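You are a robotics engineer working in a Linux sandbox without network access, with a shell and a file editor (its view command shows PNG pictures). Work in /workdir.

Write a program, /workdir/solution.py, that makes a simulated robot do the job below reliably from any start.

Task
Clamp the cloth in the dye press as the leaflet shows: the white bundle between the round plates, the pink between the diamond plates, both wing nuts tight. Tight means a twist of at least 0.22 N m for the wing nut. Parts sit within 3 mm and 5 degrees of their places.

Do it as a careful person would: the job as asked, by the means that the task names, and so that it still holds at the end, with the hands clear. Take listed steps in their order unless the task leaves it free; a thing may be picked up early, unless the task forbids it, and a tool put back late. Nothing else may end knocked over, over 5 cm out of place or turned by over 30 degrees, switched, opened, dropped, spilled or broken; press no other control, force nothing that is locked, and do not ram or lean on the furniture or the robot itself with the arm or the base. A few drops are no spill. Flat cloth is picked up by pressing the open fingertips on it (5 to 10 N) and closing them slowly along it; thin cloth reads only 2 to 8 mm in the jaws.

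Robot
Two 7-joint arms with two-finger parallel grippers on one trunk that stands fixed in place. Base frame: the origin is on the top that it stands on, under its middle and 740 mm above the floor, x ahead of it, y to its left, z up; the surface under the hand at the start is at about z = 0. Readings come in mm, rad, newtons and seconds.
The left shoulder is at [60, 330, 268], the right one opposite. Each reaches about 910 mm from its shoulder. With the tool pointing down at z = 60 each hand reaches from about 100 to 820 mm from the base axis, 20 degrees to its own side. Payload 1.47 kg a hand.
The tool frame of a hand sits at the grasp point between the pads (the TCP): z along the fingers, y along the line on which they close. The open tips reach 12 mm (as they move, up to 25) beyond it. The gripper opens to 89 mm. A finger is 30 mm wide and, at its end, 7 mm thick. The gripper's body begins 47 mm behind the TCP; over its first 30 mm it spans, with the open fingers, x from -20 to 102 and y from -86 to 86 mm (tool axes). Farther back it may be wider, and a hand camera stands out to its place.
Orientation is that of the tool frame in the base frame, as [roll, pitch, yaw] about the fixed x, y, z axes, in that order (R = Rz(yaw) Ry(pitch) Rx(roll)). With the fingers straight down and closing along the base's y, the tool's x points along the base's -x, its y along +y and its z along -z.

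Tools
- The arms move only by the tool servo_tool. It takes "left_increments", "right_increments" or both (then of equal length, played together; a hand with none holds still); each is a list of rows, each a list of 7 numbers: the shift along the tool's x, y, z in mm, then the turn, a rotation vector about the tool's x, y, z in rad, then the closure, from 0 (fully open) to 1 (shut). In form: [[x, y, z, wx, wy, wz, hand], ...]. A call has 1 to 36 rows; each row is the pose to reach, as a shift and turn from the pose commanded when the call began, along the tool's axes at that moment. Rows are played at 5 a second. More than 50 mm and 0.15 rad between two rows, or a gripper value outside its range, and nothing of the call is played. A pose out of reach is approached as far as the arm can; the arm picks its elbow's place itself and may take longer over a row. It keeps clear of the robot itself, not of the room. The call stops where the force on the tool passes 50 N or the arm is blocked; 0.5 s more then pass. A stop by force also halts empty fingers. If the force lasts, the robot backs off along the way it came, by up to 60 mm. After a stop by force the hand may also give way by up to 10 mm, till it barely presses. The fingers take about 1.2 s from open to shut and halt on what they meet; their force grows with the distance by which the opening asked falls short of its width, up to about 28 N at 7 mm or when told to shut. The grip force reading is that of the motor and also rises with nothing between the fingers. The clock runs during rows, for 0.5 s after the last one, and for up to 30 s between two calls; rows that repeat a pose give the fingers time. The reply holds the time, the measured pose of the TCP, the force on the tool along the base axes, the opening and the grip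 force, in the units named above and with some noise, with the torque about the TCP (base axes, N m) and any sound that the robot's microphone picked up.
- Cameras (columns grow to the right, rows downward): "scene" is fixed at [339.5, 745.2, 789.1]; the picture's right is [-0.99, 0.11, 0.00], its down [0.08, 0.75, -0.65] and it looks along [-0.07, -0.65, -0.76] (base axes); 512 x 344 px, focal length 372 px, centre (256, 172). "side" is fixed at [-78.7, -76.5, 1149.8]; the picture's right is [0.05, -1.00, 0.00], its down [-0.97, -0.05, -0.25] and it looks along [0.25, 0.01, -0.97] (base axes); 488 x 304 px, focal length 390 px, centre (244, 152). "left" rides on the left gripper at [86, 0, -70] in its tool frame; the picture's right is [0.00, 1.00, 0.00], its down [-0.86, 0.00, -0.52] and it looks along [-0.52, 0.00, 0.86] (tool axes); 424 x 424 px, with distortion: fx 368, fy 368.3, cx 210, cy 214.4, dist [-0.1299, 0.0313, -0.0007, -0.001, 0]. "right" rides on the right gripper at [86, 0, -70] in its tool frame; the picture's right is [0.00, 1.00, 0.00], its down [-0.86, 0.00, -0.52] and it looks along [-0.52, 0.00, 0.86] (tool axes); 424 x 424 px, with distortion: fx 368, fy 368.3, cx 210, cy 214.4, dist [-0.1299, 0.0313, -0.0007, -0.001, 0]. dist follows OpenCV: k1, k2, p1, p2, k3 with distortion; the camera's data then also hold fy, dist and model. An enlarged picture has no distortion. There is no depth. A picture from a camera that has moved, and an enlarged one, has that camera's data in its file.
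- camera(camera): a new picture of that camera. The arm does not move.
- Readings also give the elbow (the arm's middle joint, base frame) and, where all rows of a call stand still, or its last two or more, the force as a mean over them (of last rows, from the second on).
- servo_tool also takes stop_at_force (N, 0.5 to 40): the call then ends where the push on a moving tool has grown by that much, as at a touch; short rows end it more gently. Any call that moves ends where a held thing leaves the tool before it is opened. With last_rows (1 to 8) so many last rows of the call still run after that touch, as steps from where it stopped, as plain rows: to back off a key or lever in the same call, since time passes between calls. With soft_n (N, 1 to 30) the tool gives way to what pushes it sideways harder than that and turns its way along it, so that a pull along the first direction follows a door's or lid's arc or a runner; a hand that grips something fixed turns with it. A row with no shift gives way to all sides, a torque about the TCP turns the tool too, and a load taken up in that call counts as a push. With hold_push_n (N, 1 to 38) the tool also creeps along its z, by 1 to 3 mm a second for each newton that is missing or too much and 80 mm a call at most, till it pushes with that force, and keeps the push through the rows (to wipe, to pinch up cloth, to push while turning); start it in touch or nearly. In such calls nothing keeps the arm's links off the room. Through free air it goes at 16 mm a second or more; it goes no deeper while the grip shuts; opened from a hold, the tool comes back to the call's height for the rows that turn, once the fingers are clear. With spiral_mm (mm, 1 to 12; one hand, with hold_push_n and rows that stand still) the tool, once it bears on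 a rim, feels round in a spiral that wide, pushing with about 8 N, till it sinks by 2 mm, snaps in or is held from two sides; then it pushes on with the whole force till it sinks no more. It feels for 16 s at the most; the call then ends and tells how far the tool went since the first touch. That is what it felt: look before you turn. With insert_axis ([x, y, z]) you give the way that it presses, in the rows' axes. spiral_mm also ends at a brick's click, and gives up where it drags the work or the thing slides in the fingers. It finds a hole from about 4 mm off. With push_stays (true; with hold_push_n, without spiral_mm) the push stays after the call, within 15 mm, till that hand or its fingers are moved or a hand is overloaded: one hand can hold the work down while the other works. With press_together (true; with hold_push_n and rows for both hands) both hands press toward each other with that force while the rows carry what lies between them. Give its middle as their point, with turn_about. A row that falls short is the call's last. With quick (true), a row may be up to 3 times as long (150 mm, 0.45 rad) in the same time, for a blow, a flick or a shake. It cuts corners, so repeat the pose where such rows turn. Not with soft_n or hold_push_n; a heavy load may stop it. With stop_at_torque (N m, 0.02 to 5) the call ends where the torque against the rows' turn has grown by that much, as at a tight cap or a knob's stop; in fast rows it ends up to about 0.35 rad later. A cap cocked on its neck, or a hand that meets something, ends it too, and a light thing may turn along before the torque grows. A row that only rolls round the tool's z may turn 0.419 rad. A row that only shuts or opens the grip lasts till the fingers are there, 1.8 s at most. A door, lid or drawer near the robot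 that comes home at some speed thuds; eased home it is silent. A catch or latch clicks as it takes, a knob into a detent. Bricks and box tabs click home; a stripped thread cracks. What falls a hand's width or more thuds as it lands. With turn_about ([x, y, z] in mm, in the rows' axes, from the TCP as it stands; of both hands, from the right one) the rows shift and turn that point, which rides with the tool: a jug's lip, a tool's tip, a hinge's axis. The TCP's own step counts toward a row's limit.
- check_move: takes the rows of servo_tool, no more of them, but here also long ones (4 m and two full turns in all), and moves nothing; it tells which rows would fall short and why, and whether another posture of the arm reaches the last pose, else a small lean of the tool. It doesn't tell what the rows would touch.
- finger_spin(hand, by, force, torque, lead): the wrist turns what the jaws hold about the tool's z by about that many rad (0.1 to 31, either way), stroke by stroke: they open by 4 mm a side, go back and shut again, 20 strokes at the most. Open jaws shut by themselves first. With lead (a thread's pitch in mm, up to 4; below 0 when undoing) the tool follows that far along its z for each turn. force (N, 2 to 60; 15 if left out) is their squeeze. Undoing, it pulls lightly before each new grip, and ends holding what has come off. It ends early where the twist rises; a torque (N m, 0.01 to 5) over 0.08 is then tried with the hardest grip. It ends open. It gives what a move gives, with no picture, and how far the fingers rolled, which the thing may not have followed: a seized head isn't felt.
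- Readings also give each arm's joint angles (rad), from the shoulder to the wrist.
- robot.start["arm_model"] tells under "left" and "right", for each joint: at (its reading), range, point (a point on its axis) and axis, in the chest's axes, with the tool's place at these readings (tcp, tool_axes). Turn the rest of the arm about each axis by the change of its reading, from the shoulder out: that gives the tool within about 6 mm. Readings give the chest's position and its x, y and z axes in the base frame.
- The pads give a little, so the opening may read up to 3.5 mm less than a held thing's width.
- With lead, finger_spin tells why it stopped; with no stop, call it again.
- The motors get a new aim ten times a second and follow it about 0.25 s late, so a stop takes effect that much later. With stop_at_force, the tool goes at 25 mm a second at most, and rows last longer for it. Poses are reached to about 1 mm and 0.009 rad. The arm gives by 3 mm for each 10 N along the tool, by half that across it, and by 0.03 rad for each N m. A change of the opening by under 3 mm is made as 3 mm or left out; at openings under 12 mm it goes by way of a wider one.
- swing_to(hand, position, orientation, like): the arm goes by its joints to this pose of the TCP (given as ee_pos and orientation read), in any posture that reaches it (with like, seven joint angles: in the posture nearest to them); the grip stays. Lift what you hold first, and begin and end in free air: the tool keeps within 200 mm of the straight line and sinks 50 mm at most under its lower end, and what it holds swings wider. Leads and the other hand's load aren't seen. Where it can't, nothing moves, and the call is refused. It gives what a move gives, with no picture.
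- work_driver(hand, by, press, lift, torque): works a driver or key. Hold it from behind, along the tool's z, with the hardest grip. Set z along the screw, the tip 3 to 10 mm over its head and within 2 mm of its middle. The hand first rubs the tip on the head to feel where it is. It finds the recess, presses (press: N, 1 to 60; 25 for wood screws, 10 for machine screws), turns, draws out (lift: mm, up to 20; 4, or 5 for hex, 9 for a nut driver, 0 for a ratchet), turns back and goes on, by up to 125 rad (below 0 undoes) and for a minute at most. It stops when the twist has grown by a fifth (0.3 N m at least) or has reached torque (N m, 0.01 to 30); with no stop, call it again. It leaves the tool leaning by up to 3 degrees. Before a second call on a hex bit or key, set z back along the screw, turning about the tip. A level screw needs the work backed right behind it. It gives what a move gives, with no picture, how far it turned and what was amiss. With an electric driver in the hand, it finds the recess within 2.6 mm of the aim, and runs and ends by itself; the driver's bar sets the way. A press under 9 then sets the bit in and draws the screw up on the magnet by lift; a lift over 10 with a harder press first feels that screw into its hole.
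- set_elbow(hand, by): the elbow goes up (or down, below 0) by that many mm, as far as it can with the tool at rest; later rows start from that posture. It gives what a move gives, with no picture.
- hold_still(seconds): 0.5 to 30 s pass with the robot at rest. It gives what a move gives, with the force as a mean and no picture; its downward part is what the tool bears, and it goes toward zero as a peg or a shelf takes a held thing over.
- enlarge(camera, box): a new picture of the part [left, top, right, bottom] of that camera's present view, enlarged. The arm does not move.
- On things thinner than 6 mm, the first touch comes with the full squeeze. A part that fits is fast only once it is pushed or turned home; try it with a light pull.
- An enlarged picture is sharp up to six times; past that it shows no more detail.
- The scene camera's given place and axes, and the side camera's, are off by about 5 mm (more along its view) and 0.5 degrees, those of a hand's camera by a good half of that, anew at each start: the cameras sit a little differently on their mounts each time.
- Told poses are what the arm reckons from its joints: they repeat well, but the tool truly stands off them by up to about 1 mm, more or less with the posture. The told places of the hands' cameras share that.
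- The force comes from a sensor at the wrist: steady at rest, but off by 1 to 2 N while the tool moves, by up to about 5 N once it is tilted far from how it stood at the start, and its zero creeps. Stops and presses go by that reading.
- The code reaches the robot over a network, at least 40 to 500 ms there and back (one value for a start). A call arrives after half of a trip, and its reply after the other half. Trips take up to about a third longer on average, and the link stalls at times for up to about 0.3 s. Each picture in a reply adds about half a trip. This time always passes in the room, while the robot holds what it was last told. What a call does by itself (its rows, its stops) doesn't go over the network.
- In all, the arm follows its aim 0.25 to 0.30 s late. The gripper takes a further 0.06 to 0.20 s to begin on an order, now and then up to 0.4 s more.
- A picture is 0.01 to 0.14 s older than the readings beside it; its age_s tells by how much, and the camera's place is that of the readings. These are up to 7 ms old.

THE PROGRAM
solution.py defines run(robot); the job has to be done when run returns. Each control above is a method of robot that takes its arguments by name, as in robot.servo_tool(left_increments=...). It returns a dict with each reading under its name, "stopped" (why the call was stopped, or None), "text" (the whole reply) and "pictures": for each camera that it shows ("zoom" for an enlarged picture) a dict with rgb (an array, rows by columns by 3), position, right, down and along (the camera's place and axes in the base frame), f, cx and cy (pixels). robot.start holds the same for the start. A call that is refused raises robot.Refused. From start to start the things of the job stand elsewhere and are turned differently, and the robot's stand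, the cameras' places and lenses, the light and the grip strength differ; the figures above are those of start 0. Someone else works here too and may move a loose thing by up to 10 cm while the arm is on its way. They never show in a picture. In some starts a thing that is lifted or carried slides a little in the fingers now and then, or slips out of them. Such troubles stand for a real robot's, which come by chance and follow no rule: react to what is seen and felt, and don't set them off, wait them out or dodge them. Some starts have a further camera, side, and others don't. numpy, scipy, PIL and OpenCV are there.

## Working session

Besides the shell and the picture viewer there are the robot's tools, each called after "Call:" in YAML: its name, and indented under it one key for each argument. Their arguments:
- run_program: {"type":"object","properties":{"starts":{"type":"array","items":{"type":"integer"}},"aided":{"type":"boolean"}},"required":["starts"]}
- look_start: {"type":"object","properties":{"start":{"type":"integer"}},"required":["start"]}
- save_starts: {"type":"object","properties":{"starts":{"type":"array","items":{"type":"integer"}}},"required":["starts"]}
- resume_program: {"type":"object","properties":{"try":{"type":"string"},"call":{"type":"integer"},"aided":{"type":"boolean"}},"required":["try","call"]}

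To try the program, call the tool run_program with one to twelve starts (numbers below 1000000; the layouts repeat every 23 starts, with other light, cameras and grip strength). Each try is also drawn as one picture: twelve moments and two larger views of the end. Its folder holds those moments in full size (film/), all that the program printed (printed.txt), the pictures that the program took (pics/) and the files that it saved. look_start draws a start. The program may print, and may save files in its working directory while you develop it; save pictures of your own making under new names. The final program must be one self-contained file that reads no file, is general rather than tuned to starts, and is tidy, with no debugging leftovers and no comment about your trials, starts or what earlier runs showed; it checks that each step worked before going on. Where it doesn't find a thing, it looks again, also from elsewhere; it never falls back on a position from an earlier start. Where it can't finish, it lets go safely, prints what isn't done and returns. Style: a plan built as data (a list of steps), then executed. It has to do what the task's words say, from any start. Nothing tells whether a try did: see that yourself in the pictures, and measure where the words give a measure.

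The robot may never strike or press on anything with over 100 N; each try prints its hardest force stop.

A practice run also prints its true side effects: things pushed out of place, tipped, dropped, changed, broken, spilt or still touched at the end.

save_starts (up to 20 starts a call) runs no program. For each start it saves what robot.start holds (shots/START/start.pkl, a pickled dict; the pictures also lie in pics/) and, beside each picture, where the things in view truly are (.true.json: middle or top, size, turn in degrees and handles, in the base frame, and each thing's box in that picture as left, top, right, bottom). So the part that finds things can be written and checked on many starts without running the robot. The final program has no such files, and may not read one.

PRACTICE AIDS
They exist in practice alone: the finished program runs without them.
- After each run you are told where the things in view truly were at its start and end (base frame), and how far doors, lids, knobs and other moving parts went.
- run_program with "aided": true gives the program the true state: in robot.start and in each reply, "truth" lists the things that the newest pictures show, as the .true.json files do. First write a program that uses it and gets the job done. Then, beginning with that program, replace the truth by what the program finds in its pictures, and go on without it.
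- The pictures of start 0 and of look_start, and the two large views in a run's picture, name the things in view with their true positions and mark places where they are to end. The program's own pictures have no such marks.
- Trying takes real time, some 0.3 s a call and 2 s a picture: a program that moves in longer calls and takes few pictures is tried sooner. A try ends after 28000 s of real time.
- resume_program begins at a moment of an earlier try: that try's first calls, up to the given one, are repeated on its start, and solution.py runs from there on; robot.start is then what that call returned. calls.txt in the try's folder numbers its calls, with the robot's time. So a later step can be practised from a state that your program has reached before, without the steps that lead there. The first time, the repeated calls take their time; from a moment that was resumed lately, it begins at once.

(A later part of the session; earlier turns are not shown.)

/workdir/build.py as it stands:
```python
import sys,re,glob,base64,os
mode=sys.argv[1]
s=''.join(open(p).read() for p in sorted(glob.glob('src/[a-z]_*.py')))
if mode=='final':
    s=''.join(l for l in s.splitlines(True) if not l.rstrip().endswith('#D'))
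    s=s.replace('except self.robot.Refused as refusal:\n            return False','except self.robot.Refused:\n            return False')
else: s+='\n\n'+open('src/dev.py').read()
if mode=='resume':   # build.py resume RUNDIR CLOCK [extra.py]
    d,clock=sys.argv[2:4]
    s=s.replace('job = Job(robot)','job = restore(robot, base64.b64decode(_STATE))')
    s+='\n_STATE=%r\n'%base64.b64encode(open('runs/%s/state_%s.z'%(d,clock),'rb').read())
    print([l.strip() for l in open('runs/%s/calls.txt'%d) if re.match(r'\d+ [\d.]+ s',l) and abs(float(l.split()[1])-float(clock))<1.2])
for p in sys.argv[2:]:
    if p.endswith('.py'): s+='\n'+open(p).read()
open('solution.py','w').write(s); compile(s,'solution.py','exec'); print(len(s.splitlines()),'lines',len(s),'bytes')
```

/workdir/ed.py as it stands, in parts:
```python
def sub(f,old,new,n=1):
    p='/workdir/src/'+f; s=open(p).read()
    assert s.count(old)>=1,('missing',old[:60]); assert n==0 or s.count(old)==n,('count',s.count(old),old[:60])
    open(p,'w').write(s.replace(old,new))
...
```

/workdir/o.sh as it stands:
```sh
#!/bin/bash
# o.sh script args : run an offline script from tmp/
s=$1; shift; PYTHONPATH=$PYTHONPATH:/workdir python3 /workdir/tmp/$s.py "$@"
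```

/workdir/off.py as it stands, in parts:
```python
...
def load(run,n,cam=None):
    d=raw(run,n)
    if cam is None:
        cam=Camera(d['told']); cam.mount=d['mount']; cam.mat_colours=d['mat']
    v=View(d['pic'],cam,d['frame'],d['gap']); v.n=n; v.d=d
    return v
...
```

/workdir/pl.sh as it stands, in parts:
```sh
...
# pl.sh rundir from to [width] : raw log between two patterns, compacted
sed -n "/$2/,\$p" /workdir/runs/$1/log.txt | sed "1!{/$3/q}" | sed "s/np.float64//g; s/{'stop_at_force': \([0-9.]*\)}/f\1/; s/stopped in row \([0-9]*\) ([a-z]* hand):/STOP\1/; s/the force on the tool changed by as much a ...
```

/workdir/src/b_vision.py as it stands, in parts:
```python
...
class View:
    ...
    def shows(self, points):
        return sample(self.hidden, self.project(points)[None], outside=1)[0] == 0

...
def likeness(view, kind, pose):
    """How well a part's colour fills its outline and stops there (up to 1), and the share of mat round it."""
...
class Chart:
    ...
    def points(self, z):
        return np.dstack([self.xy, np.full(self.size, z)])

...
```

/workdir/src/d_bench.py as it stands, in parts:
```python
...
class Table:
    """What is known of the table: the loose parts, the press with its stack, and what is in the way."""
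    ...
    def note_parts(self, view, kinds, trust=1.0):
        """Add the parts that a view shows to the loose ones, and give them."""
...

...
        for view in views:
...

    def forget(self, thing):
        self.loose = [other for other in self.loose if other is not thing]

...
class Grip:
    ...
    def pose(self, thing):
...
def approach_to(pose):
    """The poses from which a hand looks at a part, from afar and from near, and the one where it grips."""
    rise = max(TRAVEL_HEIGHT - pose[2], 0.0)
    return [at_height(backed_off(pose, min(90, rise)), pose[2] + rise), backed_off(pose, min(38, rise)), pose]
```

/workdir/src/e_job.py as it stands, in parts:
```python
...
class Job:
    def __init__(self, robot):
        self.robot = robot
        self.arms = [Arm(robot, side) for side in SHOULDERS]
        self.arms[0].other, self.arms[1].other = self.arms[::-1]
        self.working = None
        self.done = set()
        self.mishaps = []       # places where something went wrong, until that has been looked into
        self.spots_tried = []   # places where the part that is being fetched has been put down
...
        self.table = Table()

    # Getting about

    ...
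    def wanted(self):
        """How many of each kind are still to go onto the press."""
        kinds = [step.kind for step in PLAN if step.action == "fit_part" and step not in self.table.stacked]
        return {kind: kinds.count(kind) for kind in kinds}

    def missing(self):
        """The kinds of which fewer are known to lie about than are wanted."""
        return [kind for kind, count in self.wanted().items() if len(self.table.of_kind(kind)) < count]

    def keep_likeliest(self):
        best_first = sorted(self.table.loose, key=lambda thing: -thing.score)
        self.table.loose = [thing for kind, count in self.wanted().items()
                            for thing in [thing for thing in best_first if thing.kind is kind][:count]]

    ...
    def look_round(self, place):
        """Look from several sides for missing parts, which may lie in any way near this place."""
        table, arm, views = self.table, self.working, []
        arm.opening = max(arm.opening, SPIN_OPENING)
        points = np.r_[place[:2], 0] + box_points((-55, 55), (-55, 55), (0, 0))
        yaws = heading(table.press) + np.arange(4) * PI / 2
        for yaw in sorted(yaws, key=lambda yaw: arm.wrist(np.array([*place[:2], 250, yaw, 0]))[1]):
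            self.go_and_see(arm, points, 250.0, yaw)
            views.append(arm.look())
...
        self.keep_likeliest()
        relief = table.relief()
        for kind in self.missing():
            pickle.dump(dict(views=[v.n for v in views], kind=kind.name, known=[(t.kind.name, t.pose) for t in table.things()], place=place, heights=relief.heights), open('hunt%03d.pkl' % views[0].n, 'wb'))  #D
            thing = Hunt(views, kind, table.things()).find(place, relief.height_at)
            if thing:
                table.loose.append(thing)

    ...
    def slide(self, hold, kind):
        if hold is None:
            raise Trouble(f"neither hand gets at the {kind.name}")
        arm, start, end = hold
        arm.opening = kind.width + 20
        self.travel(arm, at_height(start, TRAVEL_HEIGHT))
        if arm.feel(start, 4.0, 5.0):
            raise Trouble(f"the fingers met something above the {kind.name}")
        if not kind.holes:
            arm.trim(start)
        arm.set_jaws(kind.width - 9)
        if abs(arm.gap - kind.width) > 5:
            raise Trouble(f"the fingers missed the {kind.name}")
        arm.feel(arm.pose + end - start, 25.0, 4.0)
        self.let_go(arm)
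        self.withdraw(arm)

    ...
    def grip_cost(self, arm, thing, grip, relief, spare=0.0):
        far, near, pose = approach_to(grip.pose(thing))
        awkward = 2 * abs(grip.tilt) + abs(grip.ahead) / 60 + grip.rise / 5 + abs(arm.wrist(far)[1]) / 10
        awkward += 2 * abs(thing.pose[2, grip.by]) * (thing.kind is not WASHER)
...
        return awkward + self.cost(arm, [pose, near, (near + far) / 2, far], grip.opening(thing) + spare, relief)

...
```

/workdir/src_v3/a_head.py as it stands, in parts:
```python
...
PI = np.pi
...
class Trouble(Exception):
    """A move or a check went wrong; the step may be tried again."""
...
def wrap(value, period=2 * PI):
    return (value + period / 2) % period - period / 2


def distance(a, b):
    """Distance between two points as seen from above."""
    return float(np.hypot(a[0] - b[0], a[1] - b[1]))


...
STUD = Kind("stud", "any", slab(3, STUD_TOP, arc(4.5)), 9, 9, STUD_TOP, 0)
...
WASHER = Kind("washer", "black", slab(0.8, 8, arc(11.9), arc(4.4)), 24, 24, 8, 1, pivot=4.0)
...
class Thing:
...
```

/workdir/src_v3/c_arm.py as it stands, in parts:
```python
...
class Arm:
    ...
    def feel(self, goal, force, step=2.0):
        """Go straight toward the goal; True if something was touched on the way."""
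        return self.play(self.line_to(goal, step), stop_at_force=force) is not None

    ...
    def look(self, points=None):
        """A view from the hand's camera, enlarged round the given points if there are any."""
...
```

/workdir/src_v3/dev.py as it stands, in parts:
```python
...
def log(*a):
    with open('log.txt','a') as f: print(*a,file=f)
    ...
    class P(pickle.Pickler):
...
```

```bash
cd /workdir; cat > tmp/e1.py <<'E'
from ed import *
sub('d_bench.py','''    def forget(self, thing):
''','''    def review(self, views, kinds):
        """From several views of one place, doubt the parts that no longer show and add those of these kinds that do."""
        for thing in self.loose:
            fills = [likeness(view, thing.kind, thing.pose)[0] for view in views if view.shows(thing.points).all()]
            if thing.on_mat and len(fills) > 1:
                log('review', thing.kind.name, np.round(thing.middle), np.round(fills, 2), round(thing.score, 2))  #D
                thing.score = min(thing.score, 0.3 + max(fills))
        for view in views:
            self.note_parts(view, kinds, trust=0.95)

    def forget(self, thing):
''')
sub('e_job.py','''            views.append(arm.look())
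        relief = table.relief()
''','''            views.append(arm.look())
        table.review(views, [kind for kind in self.wanted() if kind not in self.missing()])
        self.keep_likeliest()
        relief = table.relief()
''')
sub('e_job.py','''        self.table = Table()

    # Getting''','''        self.vain_grips = []    # poses at which the fingers met something or missed their part
        self.table = Table()

    # Getting''')
sub('e_job.py','''        awkward += 2 * abs(thing.pose[2, grip.by]) * (thing.kind is not WASHER)
''','''        awkward += 2 * abs(thing.pose[2, grip.by]) * (thing.kind is not WASHER)
        vain_tries = sum(distance(pose, vain) < 12 and abs(wrap(pose[3] - vain[3], PI)) < 0.5 for vain in self.vain_grips)
        awkward += vain_tries if vain_tries < 2 else np.inf
''')
sub('e_job.py','''        far, near, pose = approach_to(grip.pose(thing))
        if arm.feel(pose, 5.0, 5.0) and''','''        far, near, pose = approach_to(grip.pose(thing))
        self.vain_grips.append(pose)
        if arm.feel(pose, 5.0, 5.0) and''')
sub('e_job.py','''            raise Trouble(f"the fingers missed the {kind.name}")
        arm.held = Thing(''','''            raise Trouble(f"the fingers missed the {kind.name}")
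        self.vain_grips.pop()
        arm.held = Thing(''')
E
PYTHONPATH=. python3 tmp/e1.py; python3 build.py dev; cat off.py; cat tmp/hu.py; grep -h "TROUBLE" runs/02[467]_*/log.txt | sort | uniq -c | sort -rn
```

```text
2274 lines 116472 bytes
import sys,os,pickle,cv2,numpy as np,glob
os.makedirs('/workdir/tmp',exist_ok=True); os.chdir('/workdir/tmp'); sys.path.insert(0,'/workdir')
import solution as S
from solution import *
S.log=lambda *a:print(*a)
def rundir(run): return glob.glob('/workdir/runs/%03d_start%s'%(run if isinstance(run,tuple) else (run,'*')))[0]
def raw(run,n): 
    d=pickle.load(open('%s/v%03d.pkl'%(rundir(run),n),'rb'))
    d['pic']['rgb']=cv2.imdecode(np.frombuffer(d['pic']['rgb'],np.uint8),1); return d
def load(run,n,cam=None):
    d=raw(run,n)
    if cam is None:
        cam=Camera(d['told']); cam.mount=d['mount']; cam.mat_colours=d['mat']
    v=View(d['pic'],cam,d['frame'],d['gap']); v.n=n; v.d=d
    return v
COL=dict(mat=(120,60,0),grey=(255,255,255),orange=(0,140,255),brown=(20,50,110),green=(0,200,0),pink=(200,100,255),brass=(0,230,230),black=(90,90,90))
def masks(v):
    im=np.zeros(v.size+(3,),np.uint8)
    for k,c in COL.items(): im[v.colours[k]>0]=c
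    return np.hstack([v.d['pic']['rgb'][...,::-1],im])
class Fake:
    class Refused(Exception): pass
    def __init__(s,start): s.start=pickle.load(open('/workdir/shots/%d/start.pkl'%start,'rb'))
    def check_move(s,**k): return dict(text='ok')
def state(run,clock=None):
    fs=sorted(glob.glob(rundir(run)+'/state_*.z'),key=lambda f:float(f.split('_')[-1][:-2]))
    f=fs[-1] if clock is None else rundir(run)+'/state_%s.z'%clock
    return S.restore(Fake(run[1]%23),open(f,'rb').read())
def show(relief,pts=(),box=(-100,500,-450,450),name='r.png',k=6):
    im=cv2.applyColorMap((np.sqrt(relief.heights)*14).clip(0,255).astype(np.uint8),cv2.COLORMAP_VIRIDIS)
    im=cv2.resize(im,None,fx=k,fy=k,interpolation=cv2.INTER_NEAREST)
    for p in pts: cv2.circle(im,tuple(np.round((relief.chart.pixels(np.array(p))+.5)*k).astype(int).tolist()),1,(0,0,255),-1)
    a=(relief.chart.pixels(np.array([box[0],box[2]]))*k).astype(int); b=(relief.chart.pixels(np.array([box[1],box[3]]))*k).astype(int)
    im=im[a[1]:b[1],a[0]:b[0]].transpose(1,0,2)[::-1,::-1]
    if name: cv2.imwrite('/workdir/my/'+name,im)
    return im
from off import *
import sys,time
from multiprocessing import Pool
S.draw=lambda *a:None; S.log=lambda *a:None
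def one(f):
    d=f.split('/')[-2]; r,s=int(d[:3]),int(d.split('start')[-1])
    h=pickle.load(open(f,'rb')); K={k.name:k for k in S._KINDS+[STUD]}
    views=[load((r,s),n) for n in h['views']]
    ch=Chart(4); t0=time.process_time()
    t=Hunt(views,K[h['kind']],[Thing(K[n],p) for n,p in h['known']]).find(h['place'],lambda p:ch.read(h['heights'],p))
    return (d,f[-7:-4],h['kind'],t and (np.round(t.middle,1),np.round(Rotation.from_matrix(t.pose[:3,:3]).as_euler('xyz',degrees=True)),round(float(t.score),2),bool(t.on_mat)),round(time.process_time()-t0))
if __name__=='__main__':
    fs=sum([sorted(glob.glob('/workdir/runs/%s/hunt*.pkl'%a)) for a in sys.argv[1:]],[])
    with Pool(4) as P:
        for x in P.map(one,fs): print(str(x).replace('array',''))
      8 TROUBLE the round plate slipped out of the fingers
      5 TROUBLE the right arm was stopped: it fell short
      4 TROUBLE the studs of the press are not to be seen
      4 TROUBLE the fingers met something above the round plate
      3 TROUBLE the washer is out of reach
      2 TROUBLE the wing nut slipped out of the fingers
      2 TROUBLE the white bundle does not lie squarely
      2 TROUBLE the pink bundle slipped out of the fingers
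      2 TROUBLE the diamond plate slipped out of the fingers
      2 TROUBLE the clamp bar does not go onto the press
      1 TROUBLE the wing nut is not on its stud
      1 TROUBLE the white bundle slipped out of the fingers
      1 TROUBLE the washer does not sit in the fingers as it should
      1 TROUBLE the round plate is caught
      1 TROUBLE the round plate does not sit in its place
      1 TROUBLE the left arm was stopped: it fell short
      1 TROUBLE the fingers missed the wing nut
      1 TROUBLE the fingers missed the washer
      1 TROUBLE the fingers missed the round plate
      1 TROUBLE the fingers met something above the diamond plate
```

```bash
cd /workdir; cat > tmp/rv.py <<'E'
from off import *
import sys,time
from multiprocessing import Pool
S.draw=lambda *a:None; S.log=lambda *a:None
def one(f):
    d=f.split('/')[-2]; r,s=int(d[:3]),int(d.split('start')[-1])
    h=pickle.load(open(f,'rb')); K={k.name:k for k in S._KINDS+[STUD]}
    views=[load((r,s),n) for n in h['views']]
    T=Table(); T.press=h['known'][0][1]
    things=[Thing(K[n],p,0.85) for n,p in h['known'][3:]]
    for i,t in enumerate(things):
        if t.points[:,2].min()>9: T.stacked[i]=Thing(t.kind,np.linalg.inv(T.press)@t.pose)
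        else: T.loose.append(t)
    old=list(T.loose); t0=time.process_time()
    T.review(views,{t.kind for t in old}-{K[h['kind']]})
    out=[('LOW',t.kind.name,np.round(t.middle).tolist(),round(t.score,2)) for t in T.loose if t.score<0.75 and any(o.kind is t.kind and distance(o.middle,t.middle)<6 for o in old)]
    out+=[('NEW',t.kind.name,np.round(t.middle).tolist(),round(t.score,2)) for t in T.loose if not any(o.kind is t.kind and distance(o.middle,t.middle)<6 for o in old)]
    return d,f[-7:-4],h['kind'],round(time.process_time()-t0),out
if __name__=='__main__':
    fs=sum([sorted(glob.glob('/workdir/runs/%s/hunt*.pkl'%a)) for a in sys.argv[1:]],[])
    with Pool(4) as P:
        for x in P.map(one,fs): print(str(x).replace('np.float64',''))
E
OMP_NUM_THREADS=1 ./o.sh rv '026*' '027*' '029*' '030*' '031*'
```

```text
('026_start41', '036', 'round plate', 7, [('NEW', 'washer', [431.0, 557.0, 4.0], (0.71))])
('026_start41', '079', 'wing nut', 0, [])
('026_start41', '090', 'wing nut', 0, [])
('026_start42', '019', 'white bundle', 7, [])
('026_start42', '031', 'round plate', 7, [('NEW', 'wing nut', [355.0, -138.0, 10.0], (0.91))])
('026_start42', '044', 'diamond plate', 6, [('LOW', 'washer', [350.0, -263.0, 4.0], 0.3), ('NEW', 'washer', [398.0, -340.0, 4.0], (0.88)), ('NEW', 'washer', [377.0, -753.0, 4.0], (0.68))])
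('026_start42', '077', 'washer', 4, [])
('026_start44', '015', 'round plate', 9, [])
('026_start45', '087', 'wing nut', 0, [])
('026_start46', '053', 'washer', 2, [])
('026_start47', '032', 'pink bundle', 4, [])
('026_start47', '046', 'diamond plate', 3, [])
('026_start50', '014', 'round plate', 8, [])
('026_start53', '061', 'washer', 5, [])
('027_start54', '015', 'round plate', 9, [])
('027_start54', '030', 'round plate', 7, [])
('027_start54', '034', 'round plate', 6, [])
('027_start54', '038', 'round plate', 7, [])
('027_start54', '045', 'round plate', 6, [])
('027_start54', '050', 'round plate', 7, [('NEW', 'washer', [271.0, 75.0, 12.0], (0.88))])
('027_start54', '057', 'round plate', 7, [])
('027_start55', '044', 'diamond plate', 4, [('NEW', 'washer', [372.0, -532.0, 12.0], (0.7)), ('NEW', 'washer', [388.0, -135.0, 12.0], (0.87))])
('027_start56', '036', 'round plate', 5, [])
('027_start56', '045', 'round plate', 6, [])
('027_start57', '055', 'washer', 5, [])
('027_start58', '049', 'washer', 3, [])
('027_start58', '055', 'washer', 2, [])
('027_start59', '024', 'round plate', 8, [('NEW', 'washer', [690.0, 229.0, 4.0], (0.66))])
('027_start59', '095', 'washer', 0, [])
('027_start59', '100', 'washer', 5, [])
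('027_start59', '105', 'washer', 5, [])
('027_start59', '109', 'washer', 3, [])
('027_start59', '114', 'washer', 4, [])
('027_start59', '120', 'washer', 2, [])
('027_start59', '125', 'washer', 2, [])
('027_start60', '037', 'pink bundle', 6, [('NEW', 'washer', [302.0, -658.0, 4.0], (0.79)), ('NEW', 'washer', [367.0, -529.0, 4.0], (0.68))])
('027_start60', '063', 'washer', 1, [])
('027_start61', '017', 'round plate', 7, [('NEW', 'washer', [209.0, 466.0, 4.0], (0.71))])
('027_start61', '037', 'round plate', 7, [])
('027_start61', '043', 'round plate', 7, [('NEW', 'washer', [210.0, 468.0, 4.0], (0.71))])
('027_start61', '053', 'round plate', 8, [('NEW', 'washer', [180.0, 465.0, 4.0], (0.65)), ('NEW', 'washer', [209.0, 466.0, 4.0], (0.73))])
('027_start61', '065', 'round plate', 7, [('NEW', 'washer', [208.0, 466.0, 4.0], (0.72))])
('027_start62', '037', 'pink bundle', 3, [('NEW', 'washer', [373.0, -527.0, 12.0], (0.66)), ('NEW', 'wing nut', [518.0, -648.0, 8.0], (0.67))])
('027_start68', '041', 'diamond plate', 5, [])
('027_start74', '037', 'diamond plate', 3, [])
('027_start75', '015', 'round plate', 8, [('NEW', 'washer', [323.0, 490.0, 4.0], (0.66))])
('027_start75', '046', 'diamond plate', 3, [('NEW', 'washer', [324.0, -587.0, 12.0], (0.67))])
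('027_start75', '050', 'diamond plate', 3, [('NEW', 'washer', [329.0, -609.0, 4.0], (0.67)), ('NEW', 'washer', [321.0, -589.0, 4.0], (0.71))])
('027_start75', '054', 'diamond plate', 3, [('NEW', 'washer', [323.0, -588.0, 12.0], (0.72))])
('027_start75', '058', 'diamond plate', 3, [])
('027_start75', '062', 'diamond plate', 3, [('NEW', 'washer', [325.0, -588.0, 12.0], (0.66))])
('029_start61', '008', 'white bundle', 5, [])
('030_start61', '002', 'round plate', 6, [('NEW', 'washer', [208.0, 468.0, 4.0], (0.72)), ('NEW', 'washer', [178.0, 466.0, 4.0], (0.67))])
('031_start61', '002', 'round plate', 6, [('LOW', 'round plate', [164.0, 86.0, 4.0], 0.74), ('NEW', 'washer', [182.0, 464.0, 4.0], (0.65)), ('NEW', 'clamp bar', [364.0, 103.0, 6.0], (0.87))])
('031_start61', '014', 'round plate', 6, [('LOW', 'wing nut', [298.0, 113.0, 8.0], 0.3), ('LOW', 'wing nut', [293.0, 4.0, 10.0], 0.29), ('NEW', 'wing nut', [316.0, 12.0, 10.0], (0.78)), ('NEW', 'wing nut', [315.0, 119.0, 8.0], (0.91))])
('031_start61', '021', 'round plate', 7, [('LOW', 'wing nut', [298.0, 113.0, 8.0], 0.3), ('LOW', 'wing nut', [293.0, 4.0, 10.0], 0.29), ('NEW', 'wing nut', [315.0, 117.0, 8.0], (0.92))])
('031_start61', '028', 'round plate', 7, [('LOW', 'round plate', [164.0, 86.0, 4.0], 0.69), ('LOW', 'wing nut', [298.0, 113.0, 8.0], 0.28), ('LOW', 'wing nut', [293.0, 4.0, 10.0], 0.31), ('NEW', 'wing nut', [316.0, 118.0, 8.0], (0.91))])
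('031_start61', '035', 'round plate', 6, [('LOW', 'wing nut', [298.0, 113.0, 8.0], 0.3), ('LOW', 'wing nut', [293.0, 4.0, 10.0], 0.31), ('NEW', 'wing nut', [316.0, 117.0, 8.0], (0.92))])
('031_start61', '042', 'round plate', 7, [('LOW', 'wing nut', [298.0, 113.0, 8.0], 0.29), ('LOW', 'wing nut', [293.0, 4.0, 10.0], 0.33), ('NEW', 'wing nut', [315.0, 117.0, 8.0], (0.92))])
('031_start61', '049', 'round plate', 7, [('LOW', 'round plate', [164.0, 86.0, 4.0], 0.69), ('LOW', 'wing nut', [298.0, 113.0, 8.0], 0.3), ('LOW', 'wing nut', [293.0, 4.0, 10.0], 0.33), ('NEW', 'wing nut', [315.0, 117.0, 8.0], (0.92))])
('031_start61', '056', 'round plate', 6, [('LOW', 'wing nut', [298.0, 113.0, 8.0], 0.31), ('LOW', 'wing nut', [293.0, 4.0, 10.0], 0.33), ('NEW', 'wing nut', [316.0, 117.0, 8.0], (0.92))])
```

```bash
cd /workdir; cat > tmp/e1.py <<'E'
from ed import *
sub('d_bench.py','self.note_parts(view, kinds, trust=0.95)','self.note_parts(view, kinds, trust=0.85)')
E
PYTHONPATH=. python3 tmp/e1.py; python3 build.py dev; OMP_NUM_THREADS=1 ./o.sh dry | grep "FAIL\|DRAG\|NOSEAT\|Error" | head
```

```text
2274 lines 116472 bytes
```

Call:
run_program:
  starts: [76,77,78,79,80,81,82,83,84,85,86,87]

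```text
start 76: the program ran to its end; ended at 1416 s after 829 calls; force stops 0; side effects: none; picture: runs/032_start76/film.png
truly, at the start (base frame, mm): dye press base middle [222.0, 207.0, 59.0], turned 94.0 degrees; round plate middle [198.0, 415.0, 5.0], turned -102.0 degrees; white cloth bundle middle [352.0, 595.0, 9.0], turned -89.0 degrees; round plate middle [321.0, 420.0, 5.0], turned -90.0 degrees; diamond plate middle [127.0, -24.0, 5.0], turned -81.0 degrees; pink cloth bundle middle [185.0, -190.0, 9.0], turned 169.0 degrees; diamond plate middle [280.0, -3.0, 5.0], turned -79.0 degrees; clamp bar middle [410.0, -8.0, 6.0], turned 87.0 degrees; thick washer middle [446.0, 348.0, 4.0], turned -84.0 degrees; thick washer middle [406.0, 212.0, 4.0], turned 118.0 degrees; wing nut middle [300.0, 284.0, 8.0], turned 100.0 degrees; wing nut middle [312.0, 123.0, 10.0], turned 13.0 degrees; sealed dye tub middle [515.0, 580.0, 42.0], turned -101.0 degrees; leaflet middle [588.0, 153.0, 133.0], turned -94.0 degrees; sealed dye tub middle [355.0, 750.0, 42.0], turned -110.0 degrees; sealed dye tub middle [515.0, -180.0, 42.0], turned -74.0 degrees
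truly, at the end (base frame, mm): dye press base middle [226.0, 165.0, 59.0], turned 95.0 degrees; round plate middle [226.0, 165.0, 42.0], turned 95.0 degrees; white cloth bundle middle [227.0, 166.0, 29.0], turned 95.0 degrees; round plate middle [226.0, 164.0, 16.0], turned 95.0 degrees; diamond plate middle [225.0, 165.0, 78.0], turned -85.0 degrees; pink cloth bundle middle [225.0, 166.0, 65.0], turned 95.0 degrees; diamond plate middle [226.0, 165.0, 51.0], turned -85.0 degrees; clamp bar middle [225.0, 165.0, 89.0], turned 95.0 degrees; thick washer middle [220.0, 233.0, 99.0], turned -126.0 degrees; thick washer middle [231.0, 98.0, 99.0], turned 86.0 degrees; wing nut middle [219.0, 233.0, 113.0], turned -114.0 degrees; wing nut middle [232.0, 97.0, 113.0], turned -29.0 degrees; sealed dye tub middle [355.0, 750.0, 42.0], turned -110.0 degrees; sealed dye tub middle [515.0, 580.0, 42.0], turned -101.0 degrees

start 77: the program ran to its end; ended at 1083 s after 742 calls; force stops 0; side effects: none; picture: runs/032_start77/film.png
truly, at the start (base frame, mm): dye press base middle [156.0, 68.0, 59.0], turned -72.0 degrees; round plate middle [165.0, 287.0, 5.0], turned -93.0 degrees; white cloth bundle middle [162.0, 436.0, 9.0], turned -38.0 degrees; round plate middle [296.0, 268.0, 5.0], turned -102.0 degrees; diamond plate middle [106.0, -154.0, 5.0], turned -82.0 degrees; pink cloth bundle middle [301.0, -352.0, 9.0], turned -91.0 degrees; diamond plate middle [232.0, -177.0, 5.0], turned -102.0 degrees; clamp bar middle [335.0, -140.0, 6.0], turned 80.0 degrees; thick washer middle [340.0, 73.0, 4.0], turned -33.0 degrees; thick washer middle [267.0, 69.0, 4.0], turned 24.0 degrees; wing nut middle [311.0, 131.0, 10.0], turned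 9.0 degrees; wing nut middle [271.0, 29.0, 10.0], turned 4.0 degrees; leaflet middle [526.0, -31.0, 133.0], turned -95.0 degrees; sealed dye tub middle [465.0, -330.0, 42.0], turned -74.0 degrees; sealed dye tub middle [465.0, 430.0, 42.0], turned -101.0 degrees
truly, at the end (base frame, mm): dye press base middle [157.0, 66.0, 59.0], turned -72.0 degrees; round plate middle [158.0, 66.0, 42.0], turned -72.0 degrees; white cloth bundle middle [157.0, 66.0, 29.0], turned 108.0 degrees; round plate middle [157.0, 66.0, 16.0], turned -72.0 degrees; diamond plate middle [156.0, 65.0, 78.0], turned -73.0 degrees; pink cloth bundle middle [157.0, 64.0, 65.0], turned 107.0 degrees; diamond plate middle [157.0, 65.0, 51.0], turned -73.0 degrees; clamp bar middle [157.0, 65.0, 89.0], turned 107.0 degrees; thick washer middle [177.0, 1.0, 99.0], turned -22.0 degrees; thick washer middle [136.0, 130.0, 99.0], turned 25.0 degrees; wing nut middle [136.0, 131.0, 113.0], turned -30.0 degrees; wing nut middle [177.0, 1.0, 113.0], turned 63.0 degrees; sealed dye tub middle [305.0, 600.0, 42.0], turned -110.0 degrees; sealed dye tub middle [305.0, -500.0, 42.0], turned -83.0 degrees

start 78: the program ran to its end; ended at 1349 s after 920 calls; force stops 0; side effects: none; picture: runs/032_start78/film.png
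truly, at the start (base frame, mm): dye press base middle [145.0, 10.0, 59.0], turned 114.0 degrees; round plate middle [173.0, 233.0, 5.0], turned -97.0 degrees; white cloth bundle middle [353.0, 421.0, 9.0], turned -74.0 degrees; round plate middle [408.0, 191.0, 5.0], turned -59.0 degrees; diamond plate middle [117.0, -191.0, 5.0], turned -98.0 degrees; pink cloth bundle middle [262.0, -448.0, 9.0], turned -89.0 degrees; diamond plate middle [232.0, -227.0, 5.0], turned -80.0 degrees; clamp bar middle [405.0, 3.0, 6.0], turned -75.0 degrees; thick washer middle [442.0, -193.0, 4.0], turned -97.0 degrees; thick washer middle [395.0, -134.0, 4.0], turned -97.0 degrees; wing nut middle [253.0, 83.0, 8.0], turned -95.0 degrees; wing nut middle [277.0, -58.0, 10.0], turned 28.0 degrees; leaflet middle [597.0, -95.0, 133.0], turned -87.0 degrees; sealed dye tub middle [515.0, -380.0, 42.0], turned -74.0 degrees; sealed dye tub middle [515.0, 380.0, 42.0], turned -101.0 degrees; sealed dye tub middle [355.0, -550.0, 42.0], turned -83.0 degrees
truly, at the end (base frame, mm): dye press base middle [154.0, -10.0, 59.0], turned 114.0 degrees; round plate middle [154.0, -10.0, 42.0], turned -67.0 degrees; white cloth bundle middle [153.0, -10.0, 29.0], turned 114.0 degrees; round plate middle [153.0, -11.0, 16.0], turned -66.0 degrees; diamond plate middle [154.0, -10.0, 78.0], turned 114.0 degrees; pink cloth bundle middle [155.0, -11.0, 65.0], turned 114.0 degrees; diamond plate middle [153.0, -10.0, 51.0], turned -65.0 degrees; clamp bar middle [154.0, -11.0, 89.0], turned -66.0 degrees; thick washer middle [126.0, 52.0, 99.0], turned 2.0 degrees; thick washer middle [181.0, -72.0, 99.0], turned -46.0 degrees; wing nut middle [126.0, 52.0, 113.0], turned 41.0 degrees; wing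 nut middle [182.0, -72.0, 113.0], turned 45.0 degrees; sealed dye tub middle [355.0, 550.0, 42.0], turned -110.0 degrees; sealed dye tub middle [355.0, -550.0, 42.0], turned -83.0 degrees; wound wool ball middle [335.0, 970.0, 32.0], turned 60.0 degrees
second round plate: the round plate slipped out of the fingers
second washer: the washer slipped out of the fingers

start 79: the program ran to its end; ended at 1480 s after 1054 calls; force stops 0; side effects: none; picture: runs/032_start79/film.png
truly, at the start (base frame, mm): dye press base middle [178.0, -147.0, 59.0], turned -176.0 degrees; round plate middle [144.0, 14.0, 5.0], turned -67.0 degrees; white cloth bundle middle [208.0, 204.0, 9.0], turned 23.0 degrees; round plate middle [269.0, 7.0, 5.0], turned -72.0 degrees; diamond plate middle [171.0, -348.0, 5.0], turned -70.0 degrees; pink cloth bundle middle [183.0, -499.0, 9.0], turned -52.0 degrees; diamond plate middle [284.0, -401.0, 5.0], turned -95.0 degrees; clamp bar middle [407.0, -345.0, 6.0], turned 117.0 degrees; thick washer middle [311.0, -109.0, 4.0], turned 68.0 degrees; thick washer middle [391.0, 55.0, 4.0], turned 28.0 degrees; wing nut middle [397.0, -203.0, 10.0], turned 16.0 degrees; wing nut middle [315.0, -183.0, 8.0], turned 144.0 degrees; leaflet middle [589.0, -173.0, 133.0], turned -87.0 degrees; sealed dye tub middle [515.0, -580.0, 42.0], turned -74.0 degrees; sealed dye tub middle [515.0, 180.0, 42.0], turned -101.0 degrees; sealed dye tub middle [355.0, -750.0, 42.0], turned -83.0 degrees
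truly, at the end (base frame, mm): dye press base middle [212.0, -146.0, 59.0], turned -174.0 degrees; round plate middle [212.0, -145.0, 42.0], turned 6.0 degrees; white cloth bundle middle [213.0, -145.0, 29.0], turned 6.0 degrees; round plate middle [212.0, -145.0, 16.0], turned 6.0 degrees; diamond plate middle [212.0, -145.0, 78.0], turned 5.0 degrees; pink cloth bundle middle [211.0, -145.0, 65.0], turned 6.0 degrees; diamond plate middle [212.0, -145.0, 51.0], turned 6.0 degrees; clamp bar middle [212.0, -145.0, 89.0], turned -175.0 degrees; thick washer middle [144.0, -152.0, 99.0], turned 85.0 degrees; thick washer middle [279.0, -138.0, 99.0], turned 17.0 degrees; wing nut middle [144.0, -153.0, 113.0], turned 96.0 degrees; wing nut middle [279.0, -139.0, 113.0], turned 140.0 degrees; sealed dye tub middle [355.0, -750.0, 42.0], turned -83.0 degrees; sealed dye tub middle [515.0, -580.0, 42.0], turned -74.0 degrees
first round plate: the round plate slipped out of the fingers
white bundle: the white bundle slipped out of the fingers
white bundle: no place to look from
first diamond plate: the fingers met something above the diamond plate

start 80: the program ran to its end; ended at 1035 s after 703 calls; force stops 0; side effects: none; picture: runs/032_start80/film.png
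truly, at the start (base frame, mm): dye press base middle [159.0, 69.0, 59.0], turned 7.0 degrees; round plate middle [173.0, 260.0, 5.0], turned -68.0 degrees; white cloth bundle middle [262.0, 434.0, 9.0], turned -177.0 degrees; round plate middle [287.0, 304.0, 5.0], turned -97.0 degrees; diamond plate middle [138.0, -120.0, 5.0], turned -128.0 degrees; pink cloth bundle middle [248.0, -334.0, 9.0], turned 162.0 degrees; diamond plate middle [300.0, -133.0, 5.0], turned -95.0 degrees; clamp bar middle [420.0, 165.0, 6.0], turned 96.0 degrees; thick washer middle [388.0, 336.0, 4.0], turned -54.0 degrees; thick washer middle [367.0, -99.0, 4.0], turned 74.0 degrees; wing nut middle [329.0, 110.0, 10.0], turned 22.0 degrees; wing nut middle [370.0, 7.0, 10.0], turned 22.0 degrees; leaflet middle [583.0, 44.0, 133.0], turned -94.0 degrees; sealed dye tub middle [515.0, 480.0, 42.0], turned -101.0 degrees; sealed dye tub middle [515.0, -280.0, 42.0], turned -74.0 degrees
truly, at the end (base frame, mm): dye press base middle [159.0, 69.0, 59.0], turned 7.0 degrees; round plate middle [159.0, 69.0, 42.0], turned 7.0 degrees; white cloth bundle middle [158.0, 70.0, 29.0], turned -172.0 degrees; round plate middle [158.0, 69.0, 16.0], turned -172.0 degrees; diamond plate middle [159.0, 69.0, 78.0], turned -173.0 degrees; pink cloth bundle middle [157.0, 69.0, 65.0], turned -173.0 degrees; diamond plate middle [159.0, 69.0, 51.0], turned 7.0 degrees; clamp bar middle [159.0, 70.0, 89.0], turned -173.0 degrees; thick washer middle [226.0, 78.0, 99.0], turned -115.0 degrees; thick washer middle [91.0, 61.0, 99.0], turned 25.0 degrees; wing nut middle [226.0, 78.0, 113.0], turned -134.0 degrees; wing nut middle [91.0, 60.0, 113.0], turned -46.0 degrees; sealed dye tub middle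 [355.0, 650.0, 42.0], turned -110.0 degrees; sealed dye tub middle [355.0, -450.0, 42.0], turned -83.0 degrees

start 81: the program ran to its end; ended at 1092 s after 706 calls; force stops 0; side effects: none; picture: runs/032_start81/film.png
truly, at the start (base frame, mm): dye press base middle [211.0, -13.0, 59.0], turned -75.0 degrees; round plate middle [214.0, 189.0, 5.0], turned -91.0 degrees; white cloth bundle middle [353.0, 354.0, 9.0], turned 104.0 degrees; round plate middle [334.0, 205.0, 5.0], turned -104.0 degrees; diamond plate middle [189.0, -221.0, 5.0], turned -119.0 degrees; pink cloth bundle middle [376.0, -397.0, 9.0], turned -125.0 degrees; diamond plate middle [330.0, -209.0, 5.0], turned -100.0 degrees; clamp bar middle [377.0, 18.0, 6.0], turned -92.0 degrees; thick washer middle [51.0, 137.0, 4.0], turned 173.0 degrees; thick washer middle [82.0, -35.0, 4.0], turned 44.0 degrees; wing nut middle [314.0, 18.0, 10.0], turned 19.0 degrees; wing nut middle [316.0, -50.0, 10.0], turned 20.0 degrees; sealed dye tub middle [515.0, -380.0, 42.0], turned -74.0 degrees; leaflet middle [564.0, 89.0, 133.0], turned -104.0 degrees; sealed dye tub middle [355.0, -550.0, 42.0], turned -83.0 degrees
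truly, at the end (base frame, mm): dye press base middle [212.0, -13.0, 59.0], turned -76.0 degrees; round plate middle [212.0, -13.0, 42.0], turned -76.0 degrees; white cloth bundle middle [212.0, -13.0, 29.0], turned 104.0 degrees; round plate middle [212.0, -13.0, 16.0], turned -76.0 degrees; diamond plate middle [211.0, -14.0, 78.0], turned 103.0 degrees; pink cloth bundle middle [211.0, -14.0, 65.0], turned -77.0 degrees; diamond plate middle [212.0, -13.0, 51.0], turned -76.0 degrees; clamp bar middle [211.0, -14.0, 89.0], turned -76.0 degrees; thick washer middle [227.0, -79.0, 99.0], turned -3.0 degrees; thick washer middle [195.0, 52.0, 99.0], turned 18.0 degrees; wing nut middle [228.0, -79.0, 113.0], turned -77.0 degrees; wing nut middle [195.0, 53.0, 113.0], turned -143.0 degrees; sealed dye tub middle [355.0, -550.0, 42.0], turned -83.0 degrees; sealed dye tub middle [355.0, 550.0, 42.0], turned -110.0 degrees; wound wool ball middle [335.0, 970.0, 32.0], turned 60.0 degrees

start 82: the program ran to its end; ended at 1239 s after 871 calls; force stops 0; side effects: none; picture: runs/032_start82/film.png
truly, at the start (base frame, mm): dye press base middle [173.0, 36.0, 59.0], turned -80.0 degrees; round plate middle [158.0, 265.0, 5.0], turned -85.0 degrees; white cloth bundle middle [158.0, 514.0, 9.0], turned 30.0 degrees; round plate middle [265.0, 269.0, 5.0], turned -103.0 degrees; diamond plate middle [86.0, -173.0, 5.0], turned -115.0 degrees; pink cloth bundle middle [217.0, -322.0, 9.0], turned -105.0 degrees; diamond plate middle [226.0, -172.0, 5.0], turned -94.0 degrees; clamp bar middle [366.0, -55.0, 6.0], turned 82.0 degrees; thick washer middle [51.0, 130.0, 4.0], turned -70.0 degrees; thick washer middle [83.0, 81.0, 4.0],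 turned -8.0 degrees; wing nut middle [318.0, 101.0, 10.0], turned -30.0 degrees; wing nut middle [292.0, -19.0, 10.0], turned -22.0 degrees; sealed dye tub middle [465.0, 430.0, 42.0], turned -101.0 degrees; leaflet middle [545.0, 2.0, 133.0], turned -89.0 degrees; sealed dye tub middle [305.0, 600.0, 42.0], turned -110.0 degrees; sealed dye tub middle [465.0, -330.0, 42.0], turned -74.0 degrees
truly, at the end (base frame, mm): dye press base middle [173.0, 36.0, 59.0], turned -81.0 degrees; round plate middle [174.0, 36.0, 42.0], turned -81.0 degrees; white cloth bundle middle [173.0, 34.0, 29.0], turned -81.0 degrees; round plate middle [172.0, 36.0, 16.0], turned -81.0 degrees; diamond plate middle [173.0, 35.0, 78.0], turned -82.0 degrees; pink cloth bundle middle [173.0, 35.0, 65.0], turned -82.0 degrees; diamond plate middle [173.0, 37.0, 51.0], turned -81.0 degrees; clamp bar middle [173.0, 36.0, 89.0], turned 99.0 degrees; thick washer middle [182.0, -31.0, 99.0], turned -157.0 degrees; thick washer middle [163.0, 103.0, 99.0], turned -15.0 degrees; wing nut middle [163.0, 103.0, 113.0], turned 8.0 degrees; wing nut middle [183.0, -32.0, 113.0], turned 76.0 degrees; sealed dye tub middle [305.0, 600.0, 42.0], turned -110.0 degrees; sealed dye tub middle [305.0, -500.0, 42.0], turned -83.0 degrees

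start 83: the program ran to its end; ended at 1382 s after 809 calls; force stops 0; side effects: none; picture: runs/032_start83/film.png
truly, at the start (base frame, mm): dye press base middle [223.0, 7.0, 59.0], turned -89.0 degrees; round plate middle [195.0, 230.0, 5.0], turned -107.0 degrees; white cloth bundle middle [296.0, 387.0, 9.0], turned -79.0 degrees; round plate middle [344.0, 222.0, 5.0], turned -72.0 degrees; diamond plate middle [111.0, -134.0, 5.0], turned -68.0 degrees; pink cloth bundle middle [193.0, -418.0, 9.0], turned 112.0 degrees; diamond plate middle [369.0, -208.0, 5.0], turned -87.0 degrees; clamp bar middle [396.0, 29.0, 6.0], turned -88.0 degrees; thick washer middle [51.0, 113.0, 4.0], turned 50.0 degrees; thick washer middle [117.0, -4.0, 4.0], turned -70.0 degrees; wing nut middle [302.0, -24.0, 10.0], turned -4.0 degrees; wing nut middle [332.0, -96.0, 10.0], turned -1.0 degrees; leaflet middle [603.0, -14.0, 133.0], turned -91.0 degrees; sealed dye tub middle [515.0, 380.0, 42.0], turned -101.0 degrees; sealed dye tub middle [515.0, -380.0, 42.0], turned -74.0 degrees
truly, at the end (base frame, mm): dye press base middle [222.0, 7.0, 59.0], turned -90.0 degrees; round plate middle [222.0, 7.0, 42.0], turned -89.0 degrees; white cloth bundle middle [222.0, 6.0, 29.0], turned 91.0 degrees; round plate middle [223.0, 6.0, 16.0], turned -90.0 degrees; diamond plate middle [221.0, 6.0, 78.0], turned -90.0 degrees; pink cloth bundle middle [222.0, 6.0, 65.0], turned -89.0 degrees; diamond plate middle [222.0, 7.0, 51.0], turned -90.0 degrees; clamp bar middle [222.0, 7.0, 89.0], turned -90.0 degrees; thick washer middle [222.0, -61.0, 99.0], turned -44.0 degrees; thick washer middle [221.0, 75.0, 99.0], turned -148.0 degrees; wing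 nut middle [222.0, 75.0, 113.0], turned -13.0 degrees; wing nut middle [223.0, -61.0, 113.0], turned 68.0 degrees; sealed dye tub middle [355.0, 550.0, 42.0], turned -110.0 degrees; sealed dye tub middle [355.0, -550.0, 42.0], turned -83.0 degrees; wound wool ball middle [335.0, 970.0, 32.0], turned 60.0 degrees
first round plate: the round plate slipped out of the fingers
first round plate: the round plate slipped out of the fingers

start 84: the program ran to its end; ended at 1305 s after 779 calls; force stops 0; side effects: none; picture: runs/032_start84/film.png
truly, at the start (base frame, mm): dye press base middle [187.0, 77.0, 59.0], turned 86.0 degrees; round plate middle [181.0, 309.0, 5.0], turned 68.0 degrees; white cloth bundle middle [194.0, 503.0, 9.0], turned -90.0 degrees; round plate middle [314.0, 283.0, 5.0], turned -100.0 degrees; diamond plate middle [150.0, -130.0, 5.0], turned -117.0 degrees; pink cloth bundle middle [199.0, -312.0, 9.0], turned -57.0 degrees; diamond plate middle [373.0, -118.0, 5.0], turned -115.0 degrees; clamp bar middle [370.0, 100.0, 6.0], turned -90.0 degrees; thick washer middle [474.0, 246.0, 4.0], turned 133.0 degrees; thick washer middle [436.0, 95.0, 4.0], turned -9.0 degrees; wing nut middle [300.0, 111.0, 8.0], turned -1.0 degrees; wing nut middle [294.0, 1.0, 10.0], turned -4.0 degrees; leaflet middle [618.0, 74.0, 133.0], turned -90.0 degrees; sealed dye tub middle [515.0, 480.0, 42.0], turned -101.0 degrees; sealed dye tub middle [355.0, 650.0, 42.0], turned -110.0 degrees; sealed dye tub middle [515.0, -280.0, 42.0], turned -74.0 degrees
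truly, at the end (base frame, mm): dye press base middle [186.0, 78.0, 59.0], turned 86.0 degrees; round plate middle [187.0, 78.0, 42.0], turned -94.0 degrees; white cloth bundle middle [187.0, 78.0, 29.0], turned 85.0 degrees; round plate middle [187.0, 77.0, 16.0], turned -94.0 degrees; diamond plate middle [186.0, 77.0, 78.0], turned 85.0 degrees; pink cloth bundle middle [187.0, 76.0, 65.0], turned 85.0 degrees; diamond plate middle [187.0, 78.0, 51.0], turned -94.0 degrees; clamp bar middle [186.0, 77.0, 89.0], turned -95.0 degrees; thick washer middle [191.0, 145.0, 99.0], turned 100.0 degrees; thick washer middle [180.0, 10.0, 99.0], turned -62.0 degrees; wing nut middle [192.0, 145.0, 113.0], turned 172.0 degrees; wing nut middle [181.0, 10.0, 113.0], turned -87.0 degrees; sealed dye tub middle [355.0, 650.0, 42.0], turned -110.0 degrees

start 85: the program ran to its end; ended at 1566 s after 936 calls; force stops 0; side effects: none; picture: runs/032_start85/film.png
truly, at the start (base frame, mm): dye press base middle [170.0, -14.0, 59.0], turned -61.0 degrees; round plate middle [224.0, 232.0, 5.0], turned -88.0 degrees; white cloth bundle middle [264.0, 400.0, 9.0], turned -41.0 degrees; round plate middle [295.0, 215.0, 5.0], turned -90.0 degrees; diamond plate middle [168.0, -213.0, 5.0], turned -82.0 degrees; pink cloth bundle middle [252.0, -348.0, 9.0], turned -90.0 degrees; diamond plate middle [315.0, -177.0, 5.0], turned -87.0 degrees; clamp bar middle [413.0, -114.0, 6.0], turned -108.0 degrees; thick washer middle [25.0, 197.0, 4.0], turned -81.0 degrees; thick washer middle [360.0, 107.0, 4.0], turned 154.0 degrees; wing nut middle [322.0, 40.0, 10.0], turned -19.0 degrees; wing nut middle [304.0, -38.0, 8.0], turned -163.0 degrees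; leaflet middle [600.0, 58.0, 133.0], turned -94.0 degrees; sealed dye tub middle [515.0, 380.0, 42.0], turned -101.0 degrees; sealed dye tub middle [515.0, -380.0, 42.0], turned -74.0 degrees; sealed dye tub middle [355.0, 550.0, 42.0], turned -110.0 degrees
truly, at the end (base frame, mm): dye press base middle [170.0, -14.0, 59.0], turned -61.0 degrees; round plate middle [170.0, -13.0, 42.0], turned -61.0 degrees; white cloth bundle middle [170.0, -14.0, 29.0], turned -61.0 degrees; round plate middle [170.0, -14.0, 16.0], turned -61.0 degrees; diamond plate middle [169.0, -14.0, 78.0], turned -61.0 degrees; pink cloth bundle middle [170.0, -14.0, 65.0], turned -61.0 degrees; diamond plate middle [170.0, -13.0, 51.0], turned -61.0 degrees; clamp bar middle [170.0, -14.0, 89.0], turned -61.0 degrees; thick washer middle [136.0, 45.0, 99.0], turned -55.0 degrees; thick washer middle [202.0, -73.0, 99.0], turned 180.0 degrees; wing nut middle [203.0, -73.0, 113.0], turned -84.0 degrees; wing nut middle [136.0, 45.0, 113.0], turned -174.0 degrees; sealed dye tub middle [355.0, 550.0, 42.0], turned -110.0 degrees; wound wool ball middle [335.0, 970.0, 32.0], turned 60.0 degrees
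clamp bar: the clamp bar has nearly slid out of the fingers
clamp bar: the clamp bar slipped out of the fingers
put on the second wing nut: the wing nut slipped out of the fingers

start 86: the program ran to its end; ended at 1211 s after 825 calls; force stops 0; side effects: none; picture: runs/032_start86/film.png
truly, at the start (base frame, mm): dye press base middle [170.0, -7.0, 59.0], turned -89.0 degrees; round plate middle [211.0, 191.0, 5.0], turned -90.0 degrees; white cloth bundle middle [268.0, 429.0, 9.0], turned 59.0 degrees; round plate middle [326.0, 232.0, 5.0], turned -99.0 degrees; diamond plate middle [203.0, -206.0, 5.0], turned 81.0 degrees; pink cloth bundle middle [268.0, -421.0, 9.0], turned -103.0 degrees; diamond plate middle [322.0, -253.0, 5.0], turned -72.0 degrees; clamp bar middle [399.0, -31.0, 6.0], turned -81.0 degrees; thick washer middle [16.0, 223.0, 4.0], turned -145.0 degrees; thick washer middle [437.0, 163.0, 4.0], turned -100.0 degrees; wing nut middle [298.0, 102.0, 8.0], turned -82.0 degrees; wing nut middle [309.0, -9.0, 10.0], turned -22.0 degrees; leaflet middle [579.0, -66.0, 133.0], turned -86.0 degrees; sealed dye tub middle [515.0, 380.0, 42.0], turned -101.0 degrees; sealed dye tub middle [515.0, -380.0, 42.0], turned -74.0 degrees
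truly, at the end (base frame, mm): dye press base middle [169.0, -6.0, 59.0], turned -89.0 degrees; round plate middle [169.0, -5.0, 16.0], turned -89.0 degrees; white cloth bundle middle [170.0, -5.0, 29.0], turned -89.0 degrees; round plate middle [170.0, -6.0, 42.0], turned -89.0 degrees; diamond plate middle [169.0, -7.0, 78.0], turned -90.0 degrees; pink cloth bundle middle [169.0, -8.0, 65.0], turned 90.0 degrees; diamond plate middle [170.0, -7.0, 51.0], turned -89.0 degrees; clamp bar middle [169.0, -7.0, 89.0], turned -90.0 degrees; thick washer middle [168.0, 62.0, 99.0], turned -158.0 degrees; thick washer middle [169.0, -74.0, 99.0], turned -113.0 degrees; wing nut middle [168.0, 62.0, 113.0], turned -175.0 degrees; wing nut middle [170.0, -74.0, 113.0], turned -71.0 degrees; sealed dye tub middle [355.0, 550.0, 42.0], turned -110.0 degrees; sealed dye tub middle [355.0, -550.0, 42.0], turned -83.0 degrees; wound wool ball middle [335.0, 970.0, 32.0], turned 60.0 degrees

start 87: the program ran to its end; ended at 1298 s after 814 calls; force stops 0; side effects: none; picture: runs/032_start87/film.png
truly, at the start (base frame, mm): dye press base middle [94.0, -163.0, 59.0], turned 74.0 degrees; round plate middle [172.0, 45.0, 5.0], turned -80.0 degrees; white cloth bundle middle [236.0, 228.0, 9.0], turned -68.0 degrees; round plate middle [346.0, 126.0, 5.0], turned -102.0 degrees; diamond plate middle [214.0, -320.0, 5.0], turned -84.0 degrees; pink cloth bundle middle [280.0, -508.0, 9.0], turned -51.0 degrees; diamond plate middle [312.0, -353.0, 5.0], turned -90.0 degrees; clamp bar middle [430.0, 18.0, 6.0], turned 86.0 degrees; thick washer middle [339.0, -120.0, 4.0], turned 48.0 degrees; thick washer middle [304.0, -183.0, 4.0], turned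 167.0 degrees; wing nut middle [225.0, -180.0, 8.0], turned 128.0 degrees; wing nut middle [283.0, -64.0, 10.0], turned 40.0 degrees; sealed dye tub middle [515.0, -480.0, 42.0], turned -74.0 degrees; sealed dye tub middle [355.0, -650.0, 42.0], turned -83.0 degrees; leaflet middle [578.0, -184.0, 133.0], turned -90.0 degrees; sealed dye tub middle [605.0, -650.0, 42.0], turned -65.0 degrees
truly, at the end (base frame, mm): dye press base middle [119.0, -130.0, 59.0], turned 68.0 degrees; round plate middle [120.0, -130.0, 16.0], turned -112.0 degrees; white cloth bundle middle [120.0, -129.0, 29.0], turned 68.0 degrees; round plate middle [120.0, -129.0, 42.0], turned -112.0 degrees; diamond plate middle [119.0, -130.0, 78.0], turned -112.0 degrees; pink cloth bundle middle [118.0, -131.0, 65.0], turned 68.0 degrees; diamond plate middle [120.0, -130.0, 51.0], turned 68.0 degrees; clamp bar middle [119.0, -130.0, 89.0], turned 68.0 degrees; thick washer middle [94.0, -193.0, 99.0], turned 72.0 degrees; thick washer middle [144.0, -68.0, 99.0], turned 176.0 degrees; wing nut middle [145.0, -67.0, 113.0], turned 44.0 degrees; wing nut middle [94.0, -193.0, 113.0], turned 137.0 degrees; sealed dye tub middle [355.0, -650.0, 42.0], turned -83.0 degrees; sealed dye tub middle [355.0, 450.0, 42.0], turned -110.0 degrees
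```

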